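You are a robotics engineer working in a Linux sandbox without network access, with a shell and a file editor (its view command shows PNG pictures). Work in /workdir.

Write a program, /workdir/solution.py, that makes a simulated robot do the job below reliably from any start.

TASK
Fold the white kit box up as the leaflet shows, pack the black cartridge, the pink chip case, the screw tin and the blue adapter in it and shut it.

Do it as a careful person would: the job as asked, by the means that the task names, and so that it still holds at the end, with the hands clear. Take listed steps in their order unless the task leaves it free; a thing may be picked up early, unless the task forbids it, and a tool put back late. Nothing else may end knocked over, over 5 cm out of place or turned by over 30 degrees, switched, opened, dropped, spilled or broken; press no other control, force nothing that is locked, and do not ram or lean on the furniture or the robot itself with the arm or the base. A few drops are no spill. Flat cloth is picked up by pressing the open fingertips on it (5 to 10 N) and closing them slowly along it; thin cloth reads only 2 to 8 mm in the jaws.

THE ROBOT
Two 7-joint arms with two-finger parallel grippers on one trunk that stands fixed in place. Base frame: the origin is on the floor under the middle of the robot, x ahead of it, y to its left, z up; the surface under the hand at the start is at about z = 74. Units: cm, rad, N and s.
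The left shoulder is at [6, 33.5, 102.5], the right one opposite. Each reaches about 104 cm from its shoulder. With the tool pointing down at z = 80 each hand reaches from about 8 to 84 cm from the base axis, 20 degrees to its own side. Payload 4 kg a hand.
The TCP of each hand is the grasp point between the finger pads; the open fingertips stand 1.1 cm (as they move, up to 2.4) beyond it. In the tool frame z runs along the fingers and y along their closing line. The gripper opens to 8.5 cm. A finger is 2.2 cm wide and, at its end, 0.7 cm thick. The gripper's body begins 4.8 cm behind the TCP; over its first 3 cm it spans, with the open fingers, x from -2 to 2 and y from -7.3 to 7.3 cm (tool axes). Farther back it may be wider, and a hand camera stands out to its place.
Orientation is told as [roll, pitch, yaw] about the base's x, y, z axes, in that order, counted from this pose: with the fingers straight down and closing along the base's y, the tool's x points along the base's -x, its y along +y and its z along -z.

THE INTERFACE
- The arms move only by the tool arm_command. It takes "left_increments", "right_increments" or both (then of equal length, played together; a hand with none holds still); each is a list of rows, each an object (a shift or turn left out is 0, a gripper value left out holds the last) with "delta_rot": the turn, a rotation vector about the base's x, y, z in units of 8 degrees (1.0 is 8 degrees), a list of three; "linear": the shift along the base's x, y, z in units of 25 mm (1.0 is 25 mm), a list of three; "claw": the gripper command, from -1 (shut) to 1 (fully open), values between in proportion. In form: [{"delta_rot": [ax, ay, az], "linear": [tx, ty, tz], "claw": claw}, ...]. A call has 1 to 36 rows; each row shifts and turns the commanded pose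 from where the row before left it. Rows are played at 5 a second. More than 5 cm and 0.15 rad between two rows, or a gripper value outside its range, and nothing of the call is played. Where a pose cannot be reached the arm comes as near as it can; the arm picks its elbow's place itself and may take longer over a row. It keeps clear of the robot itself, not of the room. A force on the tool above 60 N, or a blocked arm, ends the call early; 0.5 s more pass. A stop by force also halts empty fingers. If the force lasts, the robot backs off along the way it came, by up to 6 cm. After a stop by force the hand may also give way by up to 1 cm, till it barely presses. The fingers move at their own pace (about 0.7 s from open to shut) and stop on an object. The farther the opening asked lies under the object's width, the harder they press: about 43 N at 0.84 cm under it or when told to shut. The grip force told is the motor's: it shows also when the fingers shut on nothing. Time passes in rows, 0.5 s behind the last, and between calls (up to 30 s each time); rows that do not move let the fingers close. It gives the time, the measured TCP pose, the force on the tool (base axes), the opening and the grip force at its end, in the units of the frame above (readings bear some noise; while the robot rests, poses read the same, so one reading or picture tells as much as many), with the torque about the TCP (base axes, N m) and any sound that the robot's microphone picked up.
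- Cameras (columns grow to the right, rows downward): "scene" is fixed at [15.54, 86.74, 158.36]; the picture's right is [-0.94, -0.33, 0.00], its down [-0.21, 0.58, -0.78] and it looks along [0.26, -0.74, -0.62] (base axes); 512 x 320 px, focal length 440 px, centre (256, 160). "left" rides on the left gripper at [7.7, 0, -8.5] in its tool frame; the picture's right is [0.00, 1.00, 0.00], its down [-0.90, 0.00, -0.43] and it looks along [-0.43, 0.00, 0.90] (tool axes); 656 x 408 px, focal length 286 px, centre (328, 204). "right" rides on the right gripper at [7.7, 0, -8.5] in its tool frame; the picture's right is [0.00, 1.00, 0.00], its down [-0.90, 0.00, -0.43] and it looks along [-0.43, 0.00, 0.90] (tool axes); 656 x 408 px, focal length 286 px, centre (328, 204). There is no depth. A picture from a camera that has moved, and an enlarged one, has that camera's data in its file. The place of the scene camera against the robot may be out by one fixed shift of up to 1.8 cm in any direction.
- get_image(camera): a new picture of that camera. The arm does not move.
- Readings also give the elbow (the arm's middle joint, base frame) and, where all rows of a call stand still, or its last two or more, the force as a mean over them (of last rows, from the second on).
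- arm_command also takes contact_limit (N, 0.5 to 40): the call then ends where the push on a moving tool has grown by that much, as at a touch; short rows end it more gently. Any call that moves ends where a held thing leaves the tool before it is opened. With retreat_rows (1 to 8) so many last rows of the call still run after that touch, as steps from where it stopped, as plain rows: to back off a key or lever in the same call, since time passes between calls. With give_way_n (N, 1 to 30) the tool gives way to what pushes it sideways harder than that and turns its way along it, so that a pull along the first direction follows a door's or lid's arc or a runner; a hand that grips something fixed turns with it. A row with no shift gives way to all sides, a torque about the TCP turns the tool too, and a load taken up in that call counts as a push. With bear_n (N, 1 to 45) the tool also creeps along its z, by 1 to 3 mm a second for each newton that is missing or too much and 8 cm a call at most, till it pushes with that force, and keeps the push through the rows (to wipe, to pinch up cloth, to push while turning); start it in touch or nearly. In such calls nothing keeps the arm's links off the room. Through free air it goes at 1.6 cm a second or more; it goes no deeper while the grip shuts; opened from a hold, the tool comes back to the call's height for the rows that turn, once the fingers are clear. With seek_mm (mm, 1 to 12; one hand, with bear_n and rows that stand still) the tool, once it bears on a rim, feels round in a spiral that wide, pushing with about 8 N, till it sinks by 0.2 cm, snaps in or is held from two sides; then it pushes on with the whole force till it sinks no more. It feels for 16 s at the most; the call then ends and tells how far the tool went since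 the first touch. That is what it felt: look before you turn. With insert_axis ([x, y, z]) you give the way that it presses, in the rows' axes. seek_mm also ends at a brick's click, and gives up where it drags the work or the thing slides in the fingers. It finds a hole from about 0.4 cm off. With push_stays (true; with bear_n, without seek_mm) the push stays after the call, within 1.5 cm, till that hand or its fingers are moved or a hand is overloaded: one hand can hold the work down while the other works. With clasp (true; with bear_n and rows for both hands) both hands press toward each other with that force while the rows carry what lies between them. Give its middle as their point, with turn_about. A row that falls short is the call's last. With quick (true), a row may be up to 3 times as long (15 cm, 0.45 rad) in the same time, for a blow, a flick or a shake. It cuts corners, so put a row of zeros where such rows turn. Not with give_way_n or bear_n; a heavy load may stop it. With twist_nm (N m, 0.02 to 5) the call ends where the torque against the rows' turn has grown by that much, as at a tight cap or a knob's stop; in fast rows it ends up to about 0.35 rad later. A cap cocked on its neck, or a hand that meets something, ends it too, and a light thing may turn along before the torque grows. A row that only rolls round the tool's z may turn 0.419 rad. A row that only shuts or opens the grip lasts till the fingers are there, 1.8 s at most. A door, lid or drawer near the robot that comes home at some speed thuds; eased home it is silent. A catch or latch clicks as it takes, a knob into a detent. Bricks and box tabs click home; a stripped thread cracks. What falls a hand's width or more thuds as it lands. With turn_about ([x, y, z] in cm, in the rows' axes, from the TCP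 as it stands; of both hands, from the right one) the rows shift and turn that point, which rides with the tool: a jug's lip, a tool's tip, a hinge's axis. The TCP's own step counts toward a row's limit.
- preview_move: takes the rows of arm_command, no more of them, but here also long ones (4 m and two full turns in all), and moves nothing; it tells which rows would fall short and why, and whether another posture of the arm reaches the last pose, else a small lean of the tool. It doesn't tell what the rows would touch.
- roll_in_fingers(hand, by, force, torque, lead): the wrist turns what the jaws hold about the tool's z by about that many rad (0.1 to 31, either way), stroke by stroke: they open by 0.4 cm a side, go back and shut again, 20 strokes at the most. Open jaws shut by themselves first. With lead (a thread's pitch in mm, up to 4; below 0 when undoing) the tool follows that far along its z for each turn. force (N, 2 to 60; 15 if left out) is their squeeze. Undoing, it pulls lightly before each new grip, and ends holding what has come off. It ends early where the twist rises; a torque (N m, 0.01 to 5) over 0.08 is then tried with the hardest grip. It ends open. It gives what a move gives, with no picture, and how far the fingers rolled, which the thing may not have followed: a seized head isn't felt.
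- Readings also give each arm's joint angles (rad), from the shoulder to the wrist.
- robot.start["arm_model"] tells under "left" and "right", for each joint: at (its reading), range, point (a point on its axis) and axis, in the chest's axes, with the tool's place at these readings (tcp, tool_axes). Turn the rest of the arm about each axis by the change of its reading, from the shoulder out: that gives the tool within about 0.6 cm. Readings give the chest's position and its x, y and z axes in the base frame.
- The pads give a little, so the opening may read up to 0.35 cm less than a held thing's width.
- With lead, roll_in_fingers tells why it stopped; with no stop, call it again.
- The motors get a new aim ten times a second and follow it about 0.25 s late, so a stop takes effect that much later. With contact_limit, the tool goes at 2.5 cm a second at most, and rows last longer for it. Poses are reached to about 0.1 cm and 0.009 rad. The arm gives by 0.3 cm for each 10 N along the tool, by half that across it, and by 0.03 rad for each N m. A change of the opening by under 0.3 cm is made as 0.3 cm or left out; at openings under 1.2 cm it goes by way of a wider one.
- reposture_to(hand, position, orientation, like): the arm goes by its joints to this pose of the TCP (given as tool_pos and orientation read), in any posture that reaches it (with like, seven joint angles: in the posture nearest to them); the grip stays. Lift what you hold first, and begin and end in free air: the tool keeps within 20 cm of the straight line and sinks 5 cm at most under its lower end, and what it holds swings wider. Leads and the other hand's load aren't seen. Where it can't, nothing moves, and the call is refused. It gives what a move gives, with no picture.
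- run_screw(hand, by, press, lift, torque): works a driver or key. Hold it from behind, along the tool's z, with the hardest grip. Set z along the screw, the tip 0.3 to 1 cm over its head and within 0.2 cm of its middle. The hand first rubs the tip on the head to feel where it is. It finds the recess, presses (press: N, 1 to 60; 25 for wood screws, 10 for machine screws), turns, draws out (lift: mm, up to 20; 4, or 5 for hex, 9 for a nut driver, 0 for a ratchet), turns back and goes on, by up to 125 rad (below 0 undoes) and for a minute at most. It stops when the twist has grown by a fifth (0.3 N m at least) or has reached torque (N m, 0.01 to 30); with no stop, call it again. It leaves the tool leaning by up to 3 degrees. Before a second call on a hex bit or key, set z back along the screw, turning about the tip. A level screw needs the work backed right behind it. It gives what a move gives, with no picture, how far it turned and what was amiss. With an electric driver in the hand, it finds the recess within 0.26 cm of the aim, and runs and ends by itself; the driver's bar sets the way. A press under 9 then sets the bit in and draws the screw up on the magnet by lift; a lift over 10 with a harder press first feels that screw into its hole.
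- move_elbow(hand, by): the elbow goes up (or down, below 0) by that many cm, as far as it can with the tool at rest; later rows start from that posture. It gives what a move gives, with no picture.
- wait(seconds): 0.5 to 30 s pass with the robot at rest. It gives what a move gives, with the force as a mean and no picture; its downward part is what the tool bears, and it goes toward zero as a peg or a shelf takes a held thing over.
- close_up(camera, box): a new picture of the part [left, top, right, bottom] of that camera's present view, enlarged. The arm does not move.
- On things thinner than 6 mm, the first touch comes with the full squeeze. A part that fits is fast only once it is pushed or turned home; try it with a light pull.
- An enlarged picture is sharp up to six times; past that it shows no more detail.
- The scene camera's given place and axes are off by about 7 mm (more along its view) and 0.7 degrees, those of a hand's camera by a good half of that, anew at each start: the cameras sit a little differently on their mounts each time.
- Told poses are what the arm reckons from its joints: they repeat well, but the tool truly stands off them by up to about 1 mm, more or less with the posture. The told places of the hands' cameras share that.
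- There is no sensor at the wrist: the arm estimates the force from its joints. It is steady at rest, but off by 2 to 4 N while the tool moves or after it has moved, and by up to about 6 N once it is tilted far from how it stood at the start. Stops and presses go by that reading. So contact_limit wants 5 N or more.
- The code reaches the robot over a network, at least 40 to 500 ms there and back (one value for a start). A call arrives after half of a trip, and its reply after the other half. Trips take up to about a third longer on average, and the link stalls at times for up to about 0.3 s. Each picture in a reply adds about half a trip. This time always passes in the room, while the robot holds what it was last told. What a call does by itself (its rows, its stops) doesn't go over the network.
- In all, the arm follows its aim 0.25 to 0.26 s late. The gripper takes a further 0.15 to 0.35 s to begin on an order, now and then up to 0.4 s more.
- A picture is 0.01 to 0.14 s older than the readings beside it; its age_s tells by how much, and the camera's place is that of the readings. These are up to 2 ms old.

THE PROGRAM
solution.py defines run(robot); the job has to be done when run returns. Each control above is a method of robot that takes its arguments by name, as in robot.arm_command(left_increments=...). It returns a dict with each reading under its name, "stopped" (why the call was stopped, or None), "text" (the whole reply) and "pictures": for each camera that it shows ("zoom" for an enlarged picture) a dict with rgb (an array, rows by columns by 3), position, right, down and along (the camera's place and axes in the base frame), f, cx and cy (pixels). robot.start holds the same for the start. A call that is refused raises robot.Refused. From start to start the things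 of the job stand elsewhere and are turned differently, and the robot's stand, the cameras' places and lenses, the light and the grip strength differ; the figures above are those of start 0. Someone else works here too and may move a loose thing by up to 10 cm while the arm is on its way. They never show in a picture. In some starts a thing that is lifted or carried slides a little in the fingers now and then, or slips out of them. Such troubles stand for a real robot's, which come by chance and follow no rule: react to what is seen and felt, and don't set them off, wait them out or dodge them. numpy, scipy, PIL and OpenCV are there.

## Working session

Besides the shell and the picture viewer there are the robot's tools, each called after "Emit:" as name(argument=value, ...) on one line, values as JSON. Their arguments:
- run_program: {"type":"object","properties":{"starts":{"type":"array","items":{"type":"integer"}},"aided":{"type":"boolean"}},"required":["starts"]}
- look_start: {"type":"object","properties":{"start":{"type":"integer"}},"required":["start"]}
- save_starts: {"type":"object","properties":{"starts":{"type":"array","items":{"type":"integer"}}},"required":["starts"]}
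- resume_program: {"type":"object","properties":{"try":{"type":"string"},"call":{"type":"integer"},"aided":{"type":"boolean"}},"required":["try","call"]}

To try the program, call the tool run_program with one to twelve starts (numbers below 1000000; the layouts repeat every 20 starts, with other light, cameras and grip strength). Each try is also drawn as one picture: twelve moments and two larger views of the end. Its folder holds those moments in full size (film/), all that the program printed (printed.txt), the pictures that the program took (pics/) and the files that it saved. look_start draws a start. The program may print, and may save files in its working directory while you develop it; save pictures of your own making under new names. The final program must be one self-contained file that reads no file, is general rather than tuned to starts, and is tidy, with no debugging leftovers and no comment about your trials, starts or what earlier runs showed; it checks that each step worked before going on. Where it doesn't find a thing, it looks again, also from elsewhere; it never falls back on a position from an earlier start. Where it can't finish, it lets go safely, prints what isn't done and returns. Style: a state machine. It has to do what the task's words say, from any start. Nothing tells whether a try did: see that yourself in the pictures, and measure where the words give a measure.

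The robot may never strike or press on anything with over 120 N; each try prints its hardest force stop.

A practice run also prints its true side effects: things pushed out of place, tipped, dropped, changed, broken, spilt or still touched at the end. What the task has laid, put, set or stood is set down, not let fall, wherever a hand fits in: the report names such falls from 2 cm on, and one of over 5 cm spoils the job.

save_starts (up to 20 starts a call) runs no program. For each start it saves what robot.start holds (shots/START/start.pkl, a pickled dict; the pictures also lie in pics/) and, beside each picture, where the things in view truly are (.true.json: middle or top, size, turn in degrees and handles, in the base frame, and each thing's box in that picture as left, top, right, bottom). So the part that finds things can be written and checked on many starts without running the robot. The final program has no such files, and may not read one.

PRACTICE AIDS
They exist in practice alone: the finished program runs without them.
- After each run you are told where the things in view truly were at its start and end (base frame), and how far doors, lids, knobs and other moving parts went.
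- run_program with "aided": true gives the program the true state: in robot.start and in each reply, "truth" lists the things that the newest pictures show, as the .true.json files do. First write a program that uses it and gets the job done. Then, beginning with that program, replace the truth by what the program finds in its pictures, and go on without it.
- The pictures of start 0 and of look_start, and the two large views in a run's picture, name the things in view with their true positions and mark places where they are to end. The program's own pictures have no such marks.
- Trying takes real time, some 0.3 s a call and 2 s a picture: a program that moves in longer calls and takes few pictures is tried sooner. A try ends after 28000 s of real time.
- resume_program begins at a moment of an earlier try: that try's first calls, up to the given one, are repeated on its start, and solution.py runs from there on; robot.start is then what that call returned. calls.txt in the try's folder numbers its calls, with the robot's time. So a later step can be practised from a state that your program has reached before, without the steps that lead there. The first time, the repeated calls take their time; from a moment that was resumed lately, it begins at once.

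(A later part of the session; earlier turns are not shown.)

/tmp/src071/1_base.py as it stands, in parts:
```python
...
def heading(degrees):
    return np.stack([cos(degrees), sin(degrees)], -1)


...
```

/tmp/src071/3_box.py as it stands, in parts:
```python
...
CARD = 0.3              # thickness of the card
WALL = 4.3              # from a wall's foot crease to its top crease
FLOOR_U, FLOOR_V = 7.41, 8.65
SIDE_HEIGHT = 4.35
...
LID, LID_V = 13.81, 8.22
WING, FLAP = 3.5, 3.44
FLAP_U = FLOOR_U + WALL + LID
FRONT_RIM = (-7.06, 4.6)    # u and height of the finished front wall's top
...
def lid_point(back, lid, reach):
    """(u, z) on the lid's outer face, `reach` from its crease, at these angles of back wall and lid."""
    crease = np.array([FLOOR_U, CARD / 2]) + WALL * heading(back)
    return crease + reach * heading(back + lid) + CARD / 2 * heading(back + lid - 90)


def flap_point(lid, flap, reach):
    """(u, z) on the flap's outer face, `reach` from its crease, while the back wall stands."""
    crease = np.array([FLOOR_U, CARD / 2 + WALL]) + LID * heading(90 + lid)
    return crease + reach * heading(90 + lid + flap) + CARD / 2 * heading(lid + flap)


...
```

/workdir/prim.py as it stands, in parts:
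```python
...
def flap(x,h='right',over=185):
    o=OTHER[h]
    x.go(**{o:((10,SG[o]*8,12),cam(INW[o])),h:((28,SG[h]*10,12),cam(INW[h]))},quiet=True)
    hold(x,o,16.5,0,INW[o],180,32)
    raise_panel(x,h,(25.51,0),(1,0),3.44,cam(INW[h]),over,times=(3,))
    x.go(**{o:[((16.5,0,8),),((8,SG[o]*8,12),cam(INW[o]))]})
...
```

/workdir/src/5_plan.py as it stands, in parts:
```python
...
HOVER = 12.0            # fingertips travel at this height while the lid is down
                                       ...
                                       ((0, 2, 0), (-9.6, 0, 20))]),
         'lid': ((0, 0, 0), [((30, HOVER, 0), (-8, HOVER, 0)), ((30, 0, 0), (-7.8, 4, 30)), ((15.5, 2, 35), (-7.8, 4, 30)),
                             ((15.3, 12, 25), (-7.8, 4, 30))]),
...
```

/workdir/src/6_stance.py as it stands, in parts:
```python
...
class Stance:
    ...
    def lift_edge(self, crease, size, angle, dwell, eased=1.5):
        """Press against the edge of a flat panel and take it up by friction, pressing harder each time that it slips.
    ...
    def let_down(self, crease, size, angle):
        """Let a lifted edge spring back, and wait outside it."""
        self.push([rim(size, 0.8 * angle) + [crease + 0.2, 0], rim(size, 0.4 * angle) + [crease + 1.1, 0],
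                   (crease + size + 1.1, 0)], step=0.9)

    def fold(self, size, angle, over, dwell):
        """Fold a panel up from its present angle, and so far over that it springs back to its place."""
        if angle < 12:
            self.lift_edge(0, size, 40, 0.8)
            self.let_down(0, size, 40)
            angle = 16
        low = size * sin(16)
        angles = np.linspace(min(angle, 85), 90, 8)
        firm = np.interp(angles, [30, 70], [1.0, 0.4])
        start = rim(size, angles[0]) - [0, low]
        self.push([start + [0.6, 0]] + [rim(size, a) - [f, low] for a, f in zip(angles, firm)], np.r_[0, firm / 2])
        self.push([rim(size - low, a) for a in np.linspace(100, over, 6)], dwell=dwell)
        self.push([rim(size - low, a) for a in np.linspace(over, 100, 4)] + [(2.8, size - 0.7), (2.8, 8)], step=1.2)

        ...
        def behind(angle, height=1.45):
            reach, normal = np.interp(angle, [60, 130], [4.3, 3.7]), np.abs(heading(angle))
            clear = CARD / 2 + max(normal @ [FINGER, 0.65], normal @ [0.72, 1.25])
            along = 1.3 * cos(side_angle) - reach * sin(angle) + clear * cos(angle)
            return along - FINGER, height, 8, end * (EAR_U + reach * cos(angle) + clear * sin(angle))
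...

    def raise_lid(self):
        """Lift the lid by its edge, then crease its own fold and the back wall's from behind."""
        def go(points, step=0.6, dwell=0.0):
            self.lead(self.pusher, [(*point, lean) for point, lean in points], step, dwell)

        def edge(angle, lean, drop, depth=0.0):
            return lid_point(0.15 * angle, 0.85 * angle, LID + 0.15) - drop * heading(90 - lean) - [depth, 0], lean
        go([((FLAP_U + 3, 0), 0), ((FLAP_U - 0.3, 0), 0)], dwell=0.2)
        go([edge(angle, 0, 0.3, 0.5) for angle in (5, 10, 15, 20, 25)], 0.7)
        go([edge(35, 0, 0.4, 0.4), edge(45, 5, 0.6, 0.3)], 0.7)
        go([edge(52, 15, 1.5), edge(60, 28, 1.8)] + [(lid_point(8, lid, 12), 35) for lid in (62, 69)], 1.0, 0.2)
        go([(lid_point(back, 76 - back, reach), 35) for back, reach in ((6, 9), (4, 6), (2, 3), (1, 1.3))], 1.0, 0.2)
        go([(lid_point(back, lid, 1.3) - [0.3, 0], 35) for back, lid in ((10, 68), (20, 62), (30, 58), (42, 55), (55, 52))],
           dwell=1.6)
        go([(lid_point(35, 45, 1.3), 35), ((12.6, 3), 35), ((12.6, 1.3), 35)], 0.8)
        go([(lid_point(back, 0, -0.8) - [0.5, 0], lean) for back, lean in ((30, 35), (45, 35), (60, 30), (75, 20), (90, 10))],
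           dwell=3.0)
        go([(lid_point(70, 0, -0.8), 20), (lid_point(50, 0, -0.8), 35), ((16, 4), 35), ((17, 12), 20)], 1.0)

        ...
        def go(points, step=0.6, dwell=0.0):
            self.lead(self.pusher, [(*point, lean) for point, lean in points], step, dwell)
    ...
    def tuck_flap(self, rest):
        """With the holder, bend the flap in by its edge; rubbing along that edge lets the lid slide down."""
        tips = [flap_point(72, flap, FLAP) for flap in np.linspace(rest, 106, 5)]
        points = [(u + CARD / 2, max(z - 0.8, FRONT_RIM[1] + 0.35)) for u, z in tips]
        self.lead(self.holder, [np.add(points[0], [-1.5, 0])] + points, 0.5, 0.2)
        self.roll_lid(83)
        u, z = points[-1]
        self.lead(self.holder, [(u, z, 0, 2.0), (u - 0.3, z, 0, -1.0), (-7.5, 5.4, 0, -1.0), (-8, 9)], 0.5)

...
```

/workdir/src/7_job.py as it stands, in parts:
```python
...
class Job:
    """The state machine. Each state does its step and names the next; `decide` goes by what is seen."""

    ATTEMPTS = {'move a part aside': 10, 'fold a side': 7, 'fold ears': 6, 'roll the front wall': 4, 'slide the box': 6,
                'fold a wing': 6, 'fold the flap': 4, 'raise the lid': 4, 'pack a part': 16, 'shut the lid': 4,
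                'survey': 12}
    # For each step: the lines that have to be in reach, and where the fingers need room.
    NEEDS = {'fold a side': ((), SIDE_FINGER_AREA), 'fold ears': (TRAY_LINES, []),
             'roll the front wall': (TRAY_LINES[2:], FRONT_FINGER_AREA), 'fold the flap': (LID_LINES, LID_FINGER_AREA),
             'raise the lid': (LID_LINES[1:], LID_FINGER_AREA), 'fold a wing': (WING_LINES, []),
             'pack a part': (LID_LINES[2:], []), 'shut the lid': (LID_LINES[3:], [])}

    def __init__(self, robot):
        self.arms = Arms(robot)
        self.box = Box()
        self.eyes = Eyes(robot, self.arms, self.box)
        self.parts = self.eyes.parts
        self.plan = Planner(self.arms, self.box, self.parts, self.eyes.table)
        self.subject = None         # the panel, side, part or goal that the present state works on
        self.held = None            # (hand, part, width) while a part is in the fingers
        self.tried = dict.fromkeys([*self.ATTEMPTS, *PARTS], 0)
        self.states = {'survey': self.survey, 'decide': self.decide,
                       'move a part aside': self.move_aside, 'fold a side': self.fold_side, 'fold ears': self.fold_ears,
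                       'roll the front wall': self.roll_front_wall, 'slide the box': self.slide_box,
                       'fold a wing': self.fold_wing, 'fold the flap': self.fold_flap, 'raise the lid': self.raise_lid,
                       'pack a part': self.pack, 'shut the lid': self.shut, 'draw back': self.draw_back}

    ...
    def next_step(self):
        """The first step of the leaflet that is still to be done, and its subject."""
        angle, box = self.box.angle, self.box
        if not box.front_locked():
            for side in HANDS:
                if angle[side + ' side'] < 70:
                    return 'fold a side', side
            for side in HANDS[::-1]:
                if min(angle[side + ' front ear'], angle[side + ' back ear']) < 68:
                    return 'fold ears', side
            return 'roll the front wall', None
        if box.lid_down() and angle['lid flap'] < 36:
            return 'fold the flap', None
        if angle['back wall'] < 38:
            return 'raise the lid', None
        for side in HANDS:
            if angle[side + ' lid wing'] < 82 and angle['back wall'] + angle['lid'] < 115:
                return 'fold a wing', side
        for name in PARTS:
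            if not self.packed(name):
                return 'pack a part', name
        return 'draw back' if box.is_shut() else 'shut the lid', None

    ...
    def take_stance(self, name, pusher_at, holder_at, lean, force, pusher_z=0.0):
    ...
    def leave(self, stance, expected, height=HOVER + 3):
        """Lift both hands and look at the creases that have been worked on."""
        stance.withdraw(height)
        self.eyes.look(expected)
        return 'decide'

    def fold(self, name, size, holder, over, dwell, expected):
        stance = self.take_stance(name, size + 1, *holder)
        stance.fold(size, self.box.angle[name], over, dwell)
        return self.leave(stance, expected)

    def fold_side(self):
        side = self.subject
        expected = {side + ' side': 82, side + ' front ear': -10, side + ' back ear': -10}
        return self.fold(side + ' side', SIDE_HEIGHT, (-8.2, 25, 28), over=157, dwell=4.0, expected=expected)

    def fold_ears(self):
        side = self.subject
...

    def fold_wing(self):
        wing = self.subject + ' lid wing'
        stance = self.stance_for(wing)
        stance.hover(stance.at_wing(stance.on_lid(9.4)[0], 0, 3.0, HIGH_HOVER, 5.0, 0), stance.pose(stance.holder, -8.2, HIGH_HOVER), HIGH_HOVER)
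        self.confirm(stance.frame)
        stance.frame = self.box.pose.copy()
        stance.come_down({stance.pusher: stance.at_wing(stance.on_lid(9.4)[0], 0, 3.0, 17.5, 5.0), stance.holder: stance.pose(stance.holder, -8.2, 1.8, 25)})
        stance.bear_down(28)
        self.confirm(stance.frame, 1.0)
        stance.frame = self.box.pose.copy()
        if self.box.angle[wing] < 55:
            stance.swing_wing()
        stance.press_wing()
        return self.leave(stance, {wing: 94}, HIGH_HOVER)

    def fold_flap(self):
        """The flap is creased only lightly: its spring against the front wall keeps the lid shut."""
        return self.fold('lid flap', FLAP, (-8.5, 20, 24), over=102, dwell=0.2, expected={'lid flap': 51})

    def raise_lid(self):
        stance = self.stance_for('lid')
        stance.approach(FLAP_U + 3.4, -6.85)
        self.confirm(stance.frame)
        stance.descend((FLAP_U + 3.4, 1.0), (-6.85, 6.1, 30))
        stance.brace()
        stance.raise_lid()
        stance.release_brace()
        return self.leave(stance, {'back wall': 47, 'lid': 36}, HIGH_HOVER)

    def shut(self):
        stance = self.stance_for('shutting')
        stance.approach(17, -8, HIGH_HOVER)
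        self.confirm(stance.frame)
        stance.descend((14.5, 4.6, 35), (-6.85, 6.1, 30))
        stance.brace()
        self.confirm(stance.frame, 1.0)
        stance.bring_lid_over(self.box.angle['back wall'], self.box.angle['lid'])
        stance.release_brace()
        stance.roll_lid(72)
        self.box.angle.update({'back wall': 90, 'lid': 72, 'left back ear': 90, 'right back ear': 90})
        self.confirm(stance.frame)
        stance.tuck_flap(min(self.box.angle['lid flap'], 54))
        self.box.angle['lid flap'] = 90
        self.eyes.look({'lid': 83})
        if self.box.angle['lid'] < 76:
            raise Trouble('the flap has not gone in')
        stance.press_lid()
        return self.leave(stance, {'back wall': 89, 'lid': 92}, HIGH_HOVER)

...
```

```bash
cd /workdir; awk '/== fold a wing/{f=1} f' runs/073_start64/log.txt | cut -c1-210
```

```text
== fold a wing left #41 t=380
#42 L[18.3 23.8 21.81|-0 0 1|w5.04 0N|j7 38] R[-5.7 -13.6 22.02|0 1 0|j7 -85]  br=85
#43 L[12.1 11.0 21.81|1 2 -0|w5.04 0N|j7 22] R[0.1 -0.7 22.08|-1 1 0|j7 -118]  bl=85
   ~look #45 0.4s q0.88 box(38.6 0.8 23.0) black(71.2 33.7 84) sight bl,pi,
#46 L[12.2 11.0 21.35|-3 0 2|w5.04 0N|j7 48] R[0.0 -0.5 5.45|-1 2 -0] 
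#47 L[12.2 11.0 17.34|-3 1 2|w5.04 0N|j7 48] R[0.0 -0.6 1.38|-0 1 0] 
#48 R[0.1 -0.6 0.66|-7 -2 29] 
   ~look #50 0.3s q0.75 box(38.6 0.9 23.0) sight pi,
#51 L[12.2 10.5 12.33|-2 -0 2|w5.04 0N|j7 46] 
#52 L[10.4 10.4 12.38|-2 0 -0|w3.53 0N|j7 45] 
#53 L[10.3 10.5 12.35|-3 2 0|w0.31 16N|j7 45]  B=49
#54 L[8.2 7.5 12.47|-1 7 0|w0.28 16N|j7 -68]  L=41 wl=108
#55 L[8.2 7.5 12.47|-1 7 0|w0.28 16N|j7 -68] 
#56 L[8.3 9.0 12.49|-1 2 1|w0.31 17N|j7 -36]  wl=66
#57 L[8.2 9.0 12.35|-2 1 0|w2.8 0N|j7 -36]  B=46 wl=60
#58 L[4.9 10.5 16.36|-1 1 -0|w2.8 0N|j7 -42] 
#59 L[12.4 12.7 12.36|-2 1 0|w2.8 0N|j7 110] 
#60 L[10.9 5.9 12.35|-3 3 0|w2.91 3N|j7 90]  L=37 wl=140
#61 L[11.5 5.8 12.38|-4 -0 -0|w1.32 3N|j7 90]  L=39 wl=167
#62 L[11.0 5.9 12.40|-2 2 -0|w2.83 2N|j7 90]  B=44 wl=141
#63 L[10.9 11.6 13.38|-2 -1 0|w2.77 0N|j7 98]  wl=96
#64 R[0.1 -0.6 12.09|0 2 -0|j7 -90]  L=36
#65 L[12.3 11.1 21.78|-1 1 -0|w8.51 0N|j7 46] R[0.1 -0.7 22.03|-0 -0 -0|w8.51 0N|j7 -119] 
   ~look #67 2.1s q0.77 box(38.8 1.0 23.4) wl=94/96 sight bl,pi,
== fold a wing right #67 t=445
#68 L[0.2 0.4 21.77|-1 1 0|j7 -145] R[12.2 -11.3 21.93|-0 1 -1|w4.96 0N|j7 65] 
   ~look #70 0.6s q0.75 box(38.8 1.0 23.2) sight sc,bl,
#71 L[0.1 0.7 5.28|-2 -0 0] R[12.2 -11.3 21.50|1 1 -1|w4.96 0N|j7 81] 
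#72 L[0.0 0.6 1.35|-2 1 1] R[12.2 -11.4 17.49|0 1 -0|w4.96 0N|j7 82] 
#73 L[0.1 0.6 0.69|-4 8 34] 
   ~look #75 0.4s q0.55 box(38.8 1.0 23.1) sight sc,
#76 R[12.2 -10.7 12.50|-1 2 -1|w4.96 0N|j7 82] 
#77 R[10.4 -10.7 12.55|-1 1 0|w3.47 0N|j7 82] 
#78 R[10.3 -10.7 12.45|-2 1 0|w0.28 17N|j7 82]  B=50
#79 R[8.1 -7.5 12.54|1 1 1|w0.31 16N|j7 -25]  L=39 wr=107
#80 R[8.1 -7.5 12.54|1 1 1|w0.31 16N|j7 -25] 
#81 R[8.2 -9.3 12.61|0 -2 -0|w0.31 16N|j7 24]  wr=66
#82 R[8.2 -9.3 12.58|-0 0 -1|w2.8 0N|j7 24]  B=46 wr=60
#83 R[4.9 -10.7 16.56|-0 1 0|w2.8 0N|j7 27]  box(38.9 0.8 0.1 y23)
#84 R[12.3 -13.0 12.55|-1 1 -0|w2.8 0N|j7 101] 
#85 R[10.9 -6.2 12.59|-2 -1 -1|w2.97 2N|j7 80]  L=36 wr=140
#86 R[11.4 -6.0 12.60|-2 3 -1|w1.29 3N|j7 80]  B=45 L=39 wr=168
#87 R[11.0 -6.2 12.56|-1 -0 -1|w2.88 1N|j7 80]  B=43 wr=141
#88 R[11.0 -11.8 13.56|-1 1 -1|w2.91 0N|j7 84]  B=45 wr=96
#89 L[0.1 0.7 12.02|-2 0 -0|j7 -105]  L=36
#90 L[0.1 0.7 21.99|-1 -1 0|w8.48 0N|j7 -144] R[12.2 -11.3 22.01|-0 1 -0|w8.51 0N|j7 67] 
   ~look #92 2.1s q0.81 box(38.8 0.9 22.2) wr=98/96 sight sc,bl,
== pack a part black cartridge #92 t=504
```

```bash
cd /workdir; for r in runs/071_* runs/068_*; do echo -n "$r: "; awk '/== fold the flap/{f=1;next} /^==/{f=0} f' $r/log.txt | grep '^#' | grep -o 'fp=[-0-9]*' | tr '\n' ' '; echo; done; awk '/== raise the lid/{f=1;print;next} /^==/{f=0} f' runs/073_start64/log.txt | cut -c1-170;  awk '/== shut the lid/{f=1;print;next} /^==/{f=0} f' runs/071_start64/log.txt | cut -c1-170
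```

```text
runs/071_start60: fp=3 fp=0 fp=53 fp=24 fp=90 fp=93 fp=50 
runs/071_start62: fp=3 fp=1 fp=67 fp=33 fp=76 fp=39 fp=54 fp=83 fp=44 
runs/071_start63: fp=60 fp=29 fp=90 fp=92 fp=50 
runs/071_start64: fp=4 fp=1 fp=64 fp=31 fp=95 fp=97 fp=52 
runs/071_start67: fp=43 fp=19 fp=90 fp=93 fp=50 
runs/071_start68: fp=66 fp=32 fp=92 fp=96 fp=52 
runs/071_start70: fp=4 fp=2 fp=57 fp=27 fp=94 fp=52 
runs/071_start71: fp=3 fp=0 fp=64 fp=31 fp=94 fp=99 fp=53 
runs/071_start75: fp=3 fp=0 fp=66 fp=32 fp=96 fp=101 fp=54 
runs/071_start76: fp=4 fp=1 fp=53 fp=25 fp=90 fp=92 fp=50 
runs/071_start77: fp=2 fp=0 fp=60 fp=28 fp=90 fp=93 fp=50 
runs/071_start78: fp=42 fp=19 fp=89 fp=92 fp=50 
runs/068_start61: fp=51 fp=24 fp=91 fp=96 fp=51 
runs/068_start65: fp=5 fp=9 fp=58 fp=28 fp=96 fp=100 fp=54 
runs/068_start66: fp=46 fp=21 fp=88 fp=90 fp=48 
runs/068_start69: fp=3 fp=6 fp=51 fp=23 fp=90 fp=93 fp=50 
runs/068_start72: fp=50 fp=23 fp=91 fp=93 fp=50 
runs/068_start73: fp=50 fp=23 fp=90 fp=92 fp=50 
runs/068_start74: fp=47 fp=21 fp=91 fp=94 fp=51 
runs/068_start79: fp=4 fp=51 fp=24 fp=90 fp=50 
== raise the lid None #21 t=332
#22 L[30.0 -0.1 11.93|-0 1 1|j7 -51] R[-8.1 0.0 11.98|-0 1 1|j7 117] 
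   ~look #24 0.3s q0.84 box(38.4 0.6 23.1) blue(40.3 -19.1 18) sight pi,bl,
#25 L[30.0 -0.1 4.96|-1 1 2] R[-7.8 -0.1 9.58|0 1 -0] 
#26 L[30.0 -0.1 0.94|-1 -0 2] R[-7.8 -0.0 5.56|0 1 1] 
#27 R[-7.4 0.0 4.38|-5 -3 22] 
#28 L[26.9 -0.1 0.23|10 -0 1]  fp=90
#29 L[25.7 -0.0 6.20|9 1 2]  L=17 fp=67
#30 L[22.3 -0.2 9.73|0 -0 -1]  L=36 fp=51
#31 L[15.4 -0.2 11.75|1 0 -2|j7 -49]  L=63
#32 L[13.1 -0.1 0.70|2 0 0]  B=6 L=71
#33 L[10.3 -0.0 4.13|4 0 -1]  bl=87 br=87 B=63 L=49
#34 L[13.4 -0.1 0.63|-0 0 3]  bl=83 br=83 B=32 L=38
#35 L[8.6 -0.1 3.41|10 -1 -2]  bl=90 br=90 B=91 L=35 box(38.5 0.8 0.5 y23 t3)
#36 L[18.0 -0.1 11.48|-1 -0 0|j7 -52]  box(38.5 0.8 0.1 y23)
#37 R[-12.6 0.0 7.97|0 1 0]  B=45
#38 L[18.0 -0.2 11.87|-1 0 -0|j7 -52] R[-12.6 -0.0 12.08|-0 1 1|j7 106] 
#39 L[30.0 -0.2 21.85|-2 0 0|w8.51 0N|j7 -49] R[-8.0 -0.0 22.03|-0 1 1|w8.48 0N|j7 122] 
   ~look #41 4.6s q0.84 box(38.6 0.9 23.2) B=47/45 L=32/34 sight pi,bl,
== shut the lid None #358 t=701
#359 L[18.0 -0.0 21.93|-1 0 2|j7 -64] R[-9.1 0.0 21.91|-0 1 1|j7 114] 
   ~look #361 0.5s q0.88 box(39.1 2.5 23.5) sight bl,bl,
#362 L[15.3 -0.0 7.96|0 -1 0] R[-7.9 0.1 9.49|1 1 1] 
#363 L[15.3 -0.0 3.92|-0 -1 1] R[-7.8 0.0 5.53|1 0 1] 
#364 R[-7.4 0.2 4.37|-6 -1 23] 
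   ~look #366 0.4s q0.88 box(39.3 2.7 23.6) sight 
#367 L[11.2 -0.1 3.52|2 -1 0]  B=50
#368 L[7.2 -0.1 4.70|6 1 2]  bl=90 br=90 B=91 L=60
#369 L[6.7 -0.1 4.94|6 -1 2] 
#370 L[6.7 -0.1 4.89|7 5 25]  L=62
#371 R[-12.9 -0.0 7.95|1 -0 1] 
#372 L[6.5 -0.2 4.74|5 3 23]  L=74
   ~look #374 0.4s q0.80 box(39.3 2.7 23.6) bl=90/90 br=90/90 B=90/91 L=72/74 sight 
#375 R[-7.3 0.0 4.91|-4 -0 2]  L=72 fp=107
#376 L[6.6 -0.4 4.78|6 4 25]  B=88 L=80 fp=102
#377 R[-9.3 0.0 9.04|1 1 -0]  B=90 L=85 fp=94
   ~look #379 1.6s q0.87 box(39.1 2.7 22.5) L=86/85 fp=90/94 sight 
#380 R[-4.7 -0.1 4.22|1 0 2]  L=91 fp=89
#381 L[8.9 0.1 11.60|-0 -1 -2|j7 -65] 
#382 R[-7.2 -0.1 11.98|-0 1 0|j7 111] 
#383 L[17.9 0.1 21.91|-2 0 -0|w8.48 0N|j7 -63] R[-9.2 -0.2 21.99|1 1 -0|w8.51 0N|j7 115] 
   ~look #385 8.2s q0.93 box(39.2 2.5 22.6) L=92/92 sight 
```

```bash
cd /workdir; python3 - <<'E'
def sub(p, a, b):
    s=open(p).read(); assert a in s, (p,a); open(p,'w').write(s.replace(a,b))
B='src/3_box.py'
sub(B,'''def flap_point(lid, flap, reach):
    """(u, z) on the flap's outer face, `reach` from its crease, while the back wall stands."""
    crease = np.array([FLOOR_U, CARD / 2 + WALL]) + LID * heading(90 + lid)
    return crease + reach * heading(90 + lid + flap) + CARD / 2 * heading(lid + flap)
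''','''def flap_edge(back, lid, flap):
    """(u, z) of the flap's outer edge, at these angles of back wall, lid and flap."""
    slopes = np.cumsum([back, lid, flap])
    return [FLOOR_U, CARD / 2] + [WALL, LID, FLAP] @ heading(slopes) + CARD / 2 * heading(slopes[-1] - 90)
'''.replace("[FLOOR_U, CARD / 2] + [WALL, LID, FLAP] @ heading(slopes)","np.dot([WALL, LID, FLAP], heading(slopes)) + [FLOOR_U, CARD / 2]"))
P='src/5_plan.py'
sub(P,"'lid': ((0, 0, 0), [((30, HOVER, 0), (-8, HOVER, 0)), ((30, 0, 0), (-7.8, 4, 30))","'lid': ((0, 0, 0), [((31, HOVER, 0), (-8, HOVER, 0)), ((31, 0, 0), (-7.8, 4, 30))")
S='src/6_stance.py'
sub(S,'''        """Lift the lid by its edge, then crease its own fold and the back wall's from behind."""''',
'''        """Lift the lid by the flap's raised edge, then crease its own fold and the back wall's from behind."""''')
sub(S,'''        def edge(angle, lean, drop, depth=0.0):
            return lid_point(0.15 * angle, 0.85 * angle, LID + 0.15) - drop * heading(90 - lean) - [depth, 0], lean
        go([((FLAP_U + 3, 0), 0), ((FLAP_U - 0.3, 0), 0)], dwell=0.2)
        go([edge(angle, 0, 0.3, 0.5) for angle in (5, 10, 15, 20, 25)], 0.7)
        go([edge(35, 0, 0.4, 0.4), edge(45, 5, 0.6, 0.3)], 0.7)
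        go([edge(52, 15, 1.5), edge(60, 28, 1.8)] + [(lid_point(8, lid, 12), 35) for lid in (62, 69)], 1.0, 0.2)
''','''        def edge(slope, flap):
            return flap_edge(0.15 * slope, 0.85 * slope, flap) - [0.3, low], 0
        rest = min(self.box.angle['lid flap'], 50)
        low = flap_edge(0, 0, rest)[1] - 0.05
        go([(edge(0, rest)[0] + [1.1, 0], 0)] + [edge(0, flap) for flap in np.linspace(rest, 52, 4)], 0.4, 0.2)
        go([edge(slope, flap) for slope, flap in ((5, 55), (12, 56), (20, 56), (30, 54), (40, 48), (48, 42))], 0.7, 0.2)
        go([(lid_point(8, 46, LID + 0.5), 15), (lid_point(9, 52, 12), 28)] + [(lid_point(8, lid, 12), 35) for lid in (62, 69)],
           1.0, 0.2)
''')
sub(S,'''        tips = [flap_point(72, flap, FLAP) for flap in np.linspace(rest, 106, 5)]
        points = [(u + CARD / 2, max(z - 0.8, FRONT_RIM[1] + 0.35)) for u, z in tips]
''','''        tips = [flap_edge(90, 72, flap) for flap in np.linspace(rest, 106, 7)]
        points = [(u + CARD / 2, max(z - 1.4, FRONT_RIM[1] + 0.35)) for u, z in tips]
''')
J='src/7_job.py'
sub(J,'''    def fold(self, name, size, holder, over, dwell, expected):
        stance = self.take_stance(name, size + 1, *holder)
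        stance.fold(size, self.box.angle[name], over, dwell)
        return self.leave(stance, expected)

    def fold_side(self):
        side = self.subject
        expected = {side + ' side': 82, side + ' front ear': -10, side + ' back ear': -10}
        return self.fold(side + ' side', SIDE_HEIGHT, (-8.2, 25, 28), over=157, dwell=4.0, expected=expected)
''','''    def fold_side(self):
        side = self.subject
        stance = self.take_stance(side + ' side', SIDE_HEIGHT + 1, -8.2, 25, 28)
        stance.fold_side()
        return self.leave(stance, {side + ' side': 82, side + ' front ear': -10, side + ' back ear': -10})
''')
sub(S,'''    def fold(self, size, angle, over, dwell):
        """Fold a panel up from its present angle, and so far over that it springs back to its place."""
        if angle < 12:''','''    def fold_side(self):
        """Fold a side up from its present angle, and so far over that it springs back to its place."""
        size, angle, over = SIDE_HEIGHT, self.box.angle[self.name], 157
        if angle < 12:''')
sub(S,"for a in np.linspace(100, over, 6)], dwell=dwell)","for a in np.linspace(100, over, 6)], dwell=4.0)")
sub(J,'''    def fold_flap(self):
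        """The flap is creased only lightly: its spring against the front wall keeps the lid shut."""
        return self.fold('lid flap', FLAP, (-8.5, 20, 24), over=102, dwell=0.2, expected={'lid flap': 51})

''','')
s=open(J).read()
a=s.index('    def fold_wing(self):'); b=s.index('    def raise_lid(self):'); c=s.index('    def shut(self):')
s=s[:a]+'''    def lift_lid_edge(self):
        """Bend the flap's edge just off the table, so that a finger can raise the lid by it."""
        stance = self.take_stance('lid flap', FLAP + 1, -8.5, 20, 24)
        stance.lift_edge(0, FLAP, 40, 1.6)
        stance.let_down(0, FLAP, 40)
        return self.leave(stance, {'lid flap': 26})

'''+s[b:c]+s[a:b]+s[c:]
s=s.replace("'fold the flap': self.fold_flap","\"lift the lid's edge\": self.lift_lid_edge").replace("'fold the flap'","\"lift the lid's edge\"")
s=s.replace("angle['lid flap'] < 36","angle['lid flap'] < 15").replace("FLAP_U + 3.4","FLAP_U + FLAP + 1")
s=s.replace("{'back wall': 47, 'lid': 36}","{'back wall': 46, 'lid': 35, 'lid flap': 28}")
open(J,'w').write(s)
E
cat > /tmp/m2.py <<'E'
STOP = lambda job, name: job.tried['survey'] > 1 or job.tried['shut the lid'] > 1 or job.tried['raise the lid'] > 2
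Job.packed = lambda self, name: True
E
python3 v/resm.py /tmp/m2.py 'fold a wing' 071_start64 071_start62 071_start67
```

```text
071_start64 140
071_start62 138
071_start67 160
```

Emit:
resume_program(try="071_start64", call=140, aided=true)

```text
start 64: the program ran to its end; ended at 432 s after 56 calls; force stops 0; side effects: none; picture: runs/074_start64/film.png
truly, at the start (base frame, cm): white kit box middle [44.4, 4.5, 74.1], turned -88.0 degrees; black cartridge middle [71.3, 33.9, 74.9], turned 173.0 degrees; white kit box inside top [44.6, 4.5, 74.3], turned -88.0 degrees; pink chip case middle [64.7, 25.0, 75.0], turned -37.0 degrees; screw tin middle [61.4, -12.4, 75.0], turned -100.0 degrees; blue adapter middle [40.3, -19.2, 74.8], turned -72.0 degrees; white kit box left side middle [44.1, 15.3, 74.1], turned to 0.0 degrees (shut 90.0, open 0.0); white kit box left back ear middle [53.6, 15.6, 74.1], turned to 0.0 degrees (shut 90.0, open 0.0); white kit box left front ear middle [34.3, 15.0, 74.1], turned to -0.0 degrees (shut 90.0, open 0.0); white kit box left lid wing middle [63.0, 15.0, 74.1], turned to 0.0 degrees (shut 90.0, open 0.0); white kit box right side middle [44.8, -6.3, 74.1], turned to 0.0 degrees (shut 90.0, open 0.0); white kit box back wall middle [54.0, 4.9, 74.1], turned to -0.0 degrees (shut 90.0, open 0.0); white kit box right front ear middle [35.0, -6.6, 74.1], turned to -0.0 degrees (shut 90.0, open 0.0); white kit box right back ear middle [54.3, -5.9, 74.1], turned to 0.0 degrees (shut 90.0, open 0.0); fire button middle [37.5, -29.5, 75.4], turned -90.0 degrees; joystick cover middle [49.5, -33.0, 76.3], turned -88.0 degrees
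truly, at the end (base frame, cm): white kit box middle [38.4, 0.9, 74.1], turned -67.0 degrees; black cartridge middle [71.3, 33.9, 74.9], turned 173.0 degrees; white kit box inside top [38.6, 0.9, 74.3], turned -67.0 degrees; pink chip case middle [64.7, 25.0, 75.0], turned -37.0 degrees; screw tin middle [61.4, -12.4, 75.0], turned -100.0 degrees; blue adapter middle [40.3, -19.2, 74.8], turned -72.0 degrees; white kit box lid flap middle [51.2, 6.4, 89.9], turned to 33.6 degrees (shut 90.0, open 0.0); white kit box wall top middle [31.9, -1.9, 78.5], turned to 86.9 degrees (shut 90.0, open 0.0); white kit box front wall middle [31.6, -2.1, 76.3], turned to 89.3 degrees (shut 90.0, open 0.0); white kit box lid middle [50.5, 6.1, 81.5], turned to 69.6 degrees (shut 90.0, open 0.0); white kit box right side middle [41.9, -7.1, 76.3], turned to 89.5 degrees (shut 90.0, open 0.0); white kit box left side middle [35.0, 8.8, 76.3], turned to 89.4 degrees (shut 90.0, open 0.0); white kit box right lid wing middle [54.4, -2.9, 81.8], turned to -0.2 degrees (shut 90.0, open 0.0); leaflet middle [86.4, 3.8, 87.3], turned -96.0 degrees; white kit box left lid wing middle [46.6, 15.1, 81.8], turned to -0.2 degrees (shut 90.0, open 0.0); white kit box right back ear middle [47.8, -1.9, 76.3], turned to 79.2 degrees (shut 90.0, open 0.0)
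truly, parts that move: white kit box left side turns from 90 (shut) to 0 (open) degrees: 0 at the start, 0 to 90.3 on the way, 89.4 at the end; white kit box left back ear turns from 90 (shut) to 0 (open) degrees: 0 at the start, 0 to 89 on the way, 80.4 at the end; white kit box left front ear turns from 90 (shut) to 0 (open) degrees: -0 at the start, -0 to -0 on the way, -0 at the end; white kit box left lid wing turns from 90 (shut) to 0 (open) degrees: 0 at the start, -0.2 to 0.2 on the way, -0.2 at the end; white kit box right side turns from 90 (shut) to 0 (open) degrees: 0 at the start, 0 to 90.3 on the way, 89.5 at the end; white kit box back wall turns from 90 (shut) to 0 (open) degrees: -0 at the start, -0.1 to 27.3 on the way, 8.4 at the end; white kit box right front ear turns from 90 (shut) to 0 (open) degrees: -0 at the start, -0 to -0 on the way, -0 at the end; white kit box right back ear turns from 90 (shut) to 0 (open) degrees: 0 at the start, 0 to 89 on the way, 79.2 at the end
calls 56 clock 431.3
```

```bash
cd /workdir; r=$(ls -d runs/074_*); awk '/== (lift|raise|shut)/{f=1;print;next} /^==/{f=0;print} f' $r/log.txt | cut -c1-150
```

```text
== survey None #0 t=296
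== lift the lid's edge None #0 t=296
#1 L[31.1 -0.0 12.05|-1 1 1|j7 -50] R[15.9 0.0 12.00|1 1 0|j7 141]  SL=90 SR=90 bl=80 br=79 F=89 T=87 I=92 box(38.3 0.6 0.2 y23) black(71.3 33.9 0.9 y
   ~look #3 0.5s q0.80 box(38.4 0.6 22.9) SL=90/90 SR=90/90 fl=90 fr=90 bl=81/80 br=81/79 F=89/89 T=88/87 I=91/92 pink(64.9 25.0 53) screw(61.5 -12.4 
#4 L[31.1 -0.0 5.01|-1 0 1] R[15.9 -0.0 5.44|0 -0 2] 
#5 L[31.1 -0.0 1.04|-0 0 1] R[16.0 0.0 1.43|-0 -1 1] 
#6 L[31.1 -0.0 0.01|-1 1 6] R[16.1 -0.1 0.59|-5 -4 20] 
   ~look #8 0.3s q0.78 box(38.4 0.6 23.0) sight 
#9 L[30.6 -0.1 0.05|1 0 0] R[16.1 -0.1 0.58|-7 -5 26] 
#10 L[30.1 -0.2 0.31|10 -2 -2] R[16.2 -0.1 0.57|-12 -4 27]  fp=3
#11 L[30.6 -0.2 0.01|-0 1 3] R[16.2 -0.0 0.59|-6 -4 25]  fp=0
#12 L[30.1 -0.2 0.06|19 -2 3] R[16.5 0.1 0.58|-13 -3 27] 
#13 L[28.3 -0.1 2.50|6 1 3] R[16.5 0.1 0.58|-12 -2 26]  fp=64
#14 L[31.1 -0.2 0.02|-1 1 2] R[16.5 0.1 0.61|1 0 21]  fp=32
#15 L[31.2 -0.2 11.97|-1 1 0|j7 -50] R[16.0 -0.1 12.10|1 1 -0|j7 120] 
#16 L[31.0 -0.4 15.00|-2 1 0|w8.51 0N|j7 -50] R[15.8 -0.2 15.04|1 2 -0|w8.51 0N|j7 140] 
   ~look #18 1.3s q0.73 box(38.3 0.6 23.1) fp=32/32 sight pi,sc,
== raise the lid None #18 t=325
#19 L[31.1 -0.1 12.01|-1 -0 1|j7 -50] R[-8.0 0.0 12.01|0 -1 1|j7 117] 
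   ~look #21 0.5s q0.84 box(38.4 0.5 23.2) blue(40.3 -19.1 18) sight pi,bl,
#22 L[31.1 -0.1 4.95|-1 1 2] R[-7.8 -0.0 9.61|1 1 1] 
#23 L[31.1 -0.0 1.00|-1 1 2] R[-7.8 0.0 5.57|1 1 0] 
#24 R[-7.3 0.1 4.37|-4 -2 22] 
#25 L[28.9 -0.1 1.17|5 0 1]  fp=58
#26 L[22.1 -0.1 12.78|3 1 2|j7 -58]  L=39 fp=51
#27 L[15.5 -0.1 11.82|2 -1 -2|j7 -49]  B=12 L=65 fp=34
#28 L[13.2 -0.1 0.72|4 -0 1]  B=6 L=71
#29 L[10.4 -0.1 4.31|2 -1 -0]  br=81 B=25 L=103
#30 L[13.5 -0.1 0.64|-1 -0 2]  br=79 B=10 L=65
#31 L[9.0 -0.2 3.98|10 1 6]  bl=89 br=89 B=27 L=122
#32 L[18.1 -0.1 11.51|0 0 -1|j7 -52]  B=9 L=68
#33 R[-12.6 -0.0 8.02|-0 1 1]  br=79
#34 L[18.1 -0.1 11.98|0 -0 -2|j7 -52] R[-12.7 -0.0 12.03|-0 1 1|j7 106]  bl=80
#35 L[31.1 -0.1 21.98|-2 0 0|w8.51 0N|j7 -48] R[-8.0 0.1 22.07|-1 -0 1|w8.48 0N|j7 122] 
   ~look #37 9.8s q0.79 box(38.4 0.7 23.4) B=8/9 L=69/68 fp=74/34 sight pi,bl,
== raise the lid None #37 t=375
#38 L[31.2 -0.1 11.90|0 0 1|j7 -50] R[-8.0 0.0 12.10|1 0 0|j7 115] 
   ~look #40 0.5s q0.88 box(38.4 0.7 23.5) sight pi,bl,
#41 L[31.2 -0.1 4.87|-2 0 1] R[-7.8 0.0 9.58|-1 1 1] 
#42 L[31.2 -0.1 0.94|-0 1 2] R[-7.9 -0.0 5.63|0 -0 2] 
#43 R[-7.3 0.1 4.40|-4 -1 21] 
#44 L[28.7 -0.1 0.08|1 0 -1] 
#45 L[22.0 -0.1 11.76|-0 0 -0|j7 -59] 
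#46 L[15.5 -0.1 11.76|1 -1 -2|j7 -49] 
#47 L[13.2 -0.0 0.74|-1 -1 -1] 
#48 L[10.4 -0.1 4.28|2 -1 -1]  B=18 L=107
#49 L[13.6 -0.1 0.64|-2 -0 1]  B=11 L=69
#50 L[9.3 -0.2 3.92|13 0 7]  bl=89 br=89 B=26 L=122
#51 L[18.2 -0.1 11.54|-1 -1 -1|j7 -52]  bl=80 br=79 B=8 L=70
#52 R[-12.7 0.0 7.99|-0 1 -0] 
#53 L[18.2 -0.1 11.86|0 -1 -1|j7 -52] R[-12.6 -0.0 12.14|-0 1 1|j7 104] 
#54 L[31.2 -0.2 21.84|-1 0 -0|w8.51 0N|j7 -48] R[-8.0 -0.0 22.11|0 1 1|w8.51 0N|j7 121] 
   ~look #56 8.8s q0.80 box(38.5 0.9 23.4) fp=80/34 sight pi,bl,
== raise the lid None #56 t=431
```

```bash
cd /workdir; python3 - <<'E'
S='src/6_stance.py'
s=open(S).read()
a=s.index("        go([(lid_point(back, 76 - back, reach), 35)"); b=s.index("        go([(lid_point(70, 0, -0.8), 20)")
s=s[:a]+'''        go([(lid_point(back, 76 - back, reach), 35) for back, reach in ((6, 9), (4, 6), (2, 3))] + [((12.5, 0), 32)], 1.0)
        go([((12.1, 0), 22), ((10.5, 0), 22)], 0.4, 0.4)
        # Keys of the back wall's angle, the depth of the push, how far it bears below the lid's crease, and the lean.
        keys = ((20, 1.3, 0.3, 22), (32, 1.1, 0.4, 24), (45, 0.8, 0.6, 26), (60, 0.6, 0.8, 26), (75, 0.5, 0.8, 20), (90, 0.5, 0.8, 10))
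        go([(lid_point(back, 0, -below) - [depth, 0], lean) for back, depth, below, lean in keys[:2]], 0.5, 0.2)
        go([(lid_point(back, 0, -below) - [depth, 0], lean) for back, depth, below, lean in keys[2:]], dwell=3.0)
'''+s[b:]
open(S,'w').write(s)
E
python3 v/resm.py /tmp/m2.py 'raise the lid' 074_start64
```

```text
074_start64 18
```

Emit:
resume_program(try="074_start64", call=18, aided=true)

```text
start 64: the program ran to its end; ended at 51 s after 5 calls; force stops 0; side effects: none; picture: runs/075_start64/film.png
truly, at the start (base frame, cm): white kit box middle [44.4, 4.5, 74.1], turned -88.0 degrees; black cartridge middle [71.3, 33.9, 74.9], turned 173.0 degrees; white kit box inside top [44.6, 4.5, 74.3], turned -88.0 degrees; pink chip case middle [64.7, 25.0, 75.0], turned -37.0 degrees; screw tin middle [61.4, -12.4, 75.0], turned -100.0 degrees; blue adapter middle [40.3, -19.2, 74.8], turned -72.0 degrees; white kit box left side middle [44.1, 15.3, 74.1], turned to 0.0 degrees (shut 90.0, open 0.0); white kit box left back ear middle [53.6, 15.6, 74.1], turned to 0.0 degrees (shut 90.0, open 0.0); white kit box left front ear middle [34.3, 15.0, 74.1], turned to -0.0 degrees (shut 90.0, open 0.0); white kit box left lid wing middle [63.0, 15.0, 74.1], turned to 0.0 degrees (shut 90.0, open 0.0); white kit box right side middle [44.8, -6.3, 74.1], turned to 0.0 degrees (shut 90.0, open 0.0); white kit box back wall middle [54.0, 4.9, 74.1], turned to -0.0 degrees (shut 90.0, open 0.0); white kit box right front ear middle [35.0, -6.6, 74.1], turned to -0.0 degrees (shut 90.0, open 0.0); white kit box right back ear middle [54.3, -5.9, 74.1], turned to 0.0 degrees (shut 90.0, open 0.0); fire button middle [37.5, -29.5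, 75.4], turned -90.0 degrees; joystick cover middle [49.5, -33.0, 76.3], turned -88.0 degrees
truly, at the end (base frame, cm): white kit box middle [44.4, 4.5, 74.1], turned -88.0 degrees; black cartridge middle [71.3, 33.9, 74.9], turned 173.0 degrees; white kit box inside top [44.6, 4.5, 74.3], turned -88.0 degrees; pink chip case middle [64.7, 25.0, 75.0], turned -37.0 degrees; screw tin middle [61.4, -12.4, 75.0], turned -100.0 degrees; blue adapter middle [40.3, -19.2, 74.8], turned -72.0 degrees; white kit box left lid wing middle [63.0, 15.0, 74.1], turned to 0.0 degrees (shut 90.0, open 0.0); white kit box right front ear middle [35.0, -6.6, 74.1], turned to -0.0 degrees (shut 90.0, open 0.0); white kit box inner wall middle [29.9, 4.1, 74.1], turned to 0.0 degrees (shut 90.0, open 0.0); white kit box wall top middle [32.4, 4.1, 74.1], turned to -0.0 degrees (shut 90.0, open 0.0); white kit box front wall middle [34.9, 4.2, 74.1], turned to -0.0 degrees (shut 90.0, open 0.0); white kit box lid middle [63.0, 5.2, 74.1], turned to 0.0 degrees (shut 90.0, open 0.0); white kit box lid flap middle [71.6, 5.4, 74.1], turned to 0.0 degrees (shut 90.0, open 0.0); white kit box left back ear middle [53.6, 15.6, 74.1], turned to 0.0 degrees (shut 90.0, open 0.0); white kit box right side middle [44.8, -6.3, 74.1], turned to 0.0 degrees (shut 90.0, open 0.0); white kit box back wall middle [54.0, 4.9, 74.1], turned to -0.0 degrees (shut 90.0, open 0.0)
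truly, parts that move: white kit box left side turns from 90 (shut) to 0 (open) degrees: 0 at the start, 0 to 0 on the way, 0 at the end; white kit box left back ear turns from 90 (shut) to 0 (open) degrees: 0 at the start, 0 to 0 on the way, 0 at the end; white kit box left front ear turns from 90 (shut) to 0 (open) degrees: -0 at the start, -0 to -0 on the way, -0 at the end; white kit box left lid wing turns from 90 (shut) to 0 (open) degrees: 0 at the start, 0 to 0 on the way, 0 at the end; white kit box right side turns from 90 (shut) to 0 (open) degrees: 0 at the start, 0 to 0 on the way, 0 at the end; white kit box back wall turns from 90 (shut) to 0 (open) degrees: -0 at the start, -0 to -0 on the way, -0 at the end; white kit box right front ear turns from 90 (shut) to 0 (open) degrees: -0 at the start, -0 to -0 on the way, -0 at the end; white kit box right back ear turns from 90 (shut) to 0 (open) degrees: 0 at the start, 0 to 0 on the way, 0 at the end
raise the lid: the box is not seen where it should be
calls 5 clock 50.3
```

```bash
cd /workdir; r=$(ls -d runs/075_*); awk '/== (lift|raise|shut)/{f=1;print;next} /^==/{f=0;print} f' $r/log.txt | cut -c1-130 | grep -v 'j7.*j7'
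```

```text
== survey None #0 t=38
== raise the lid None #0 t=38
   ~look #5 0.4s q0.12 box(38.3 0.6 23.1) SL=90/0 SR=90/0 fl=90/-0 fr=90/-0 bl=81/0 br=81/0 F=89/-0 T=88/-0 I=91/0 fp=32/0 sight 
!!  the box is not seen where it should be
== survey None #5 t=50
```

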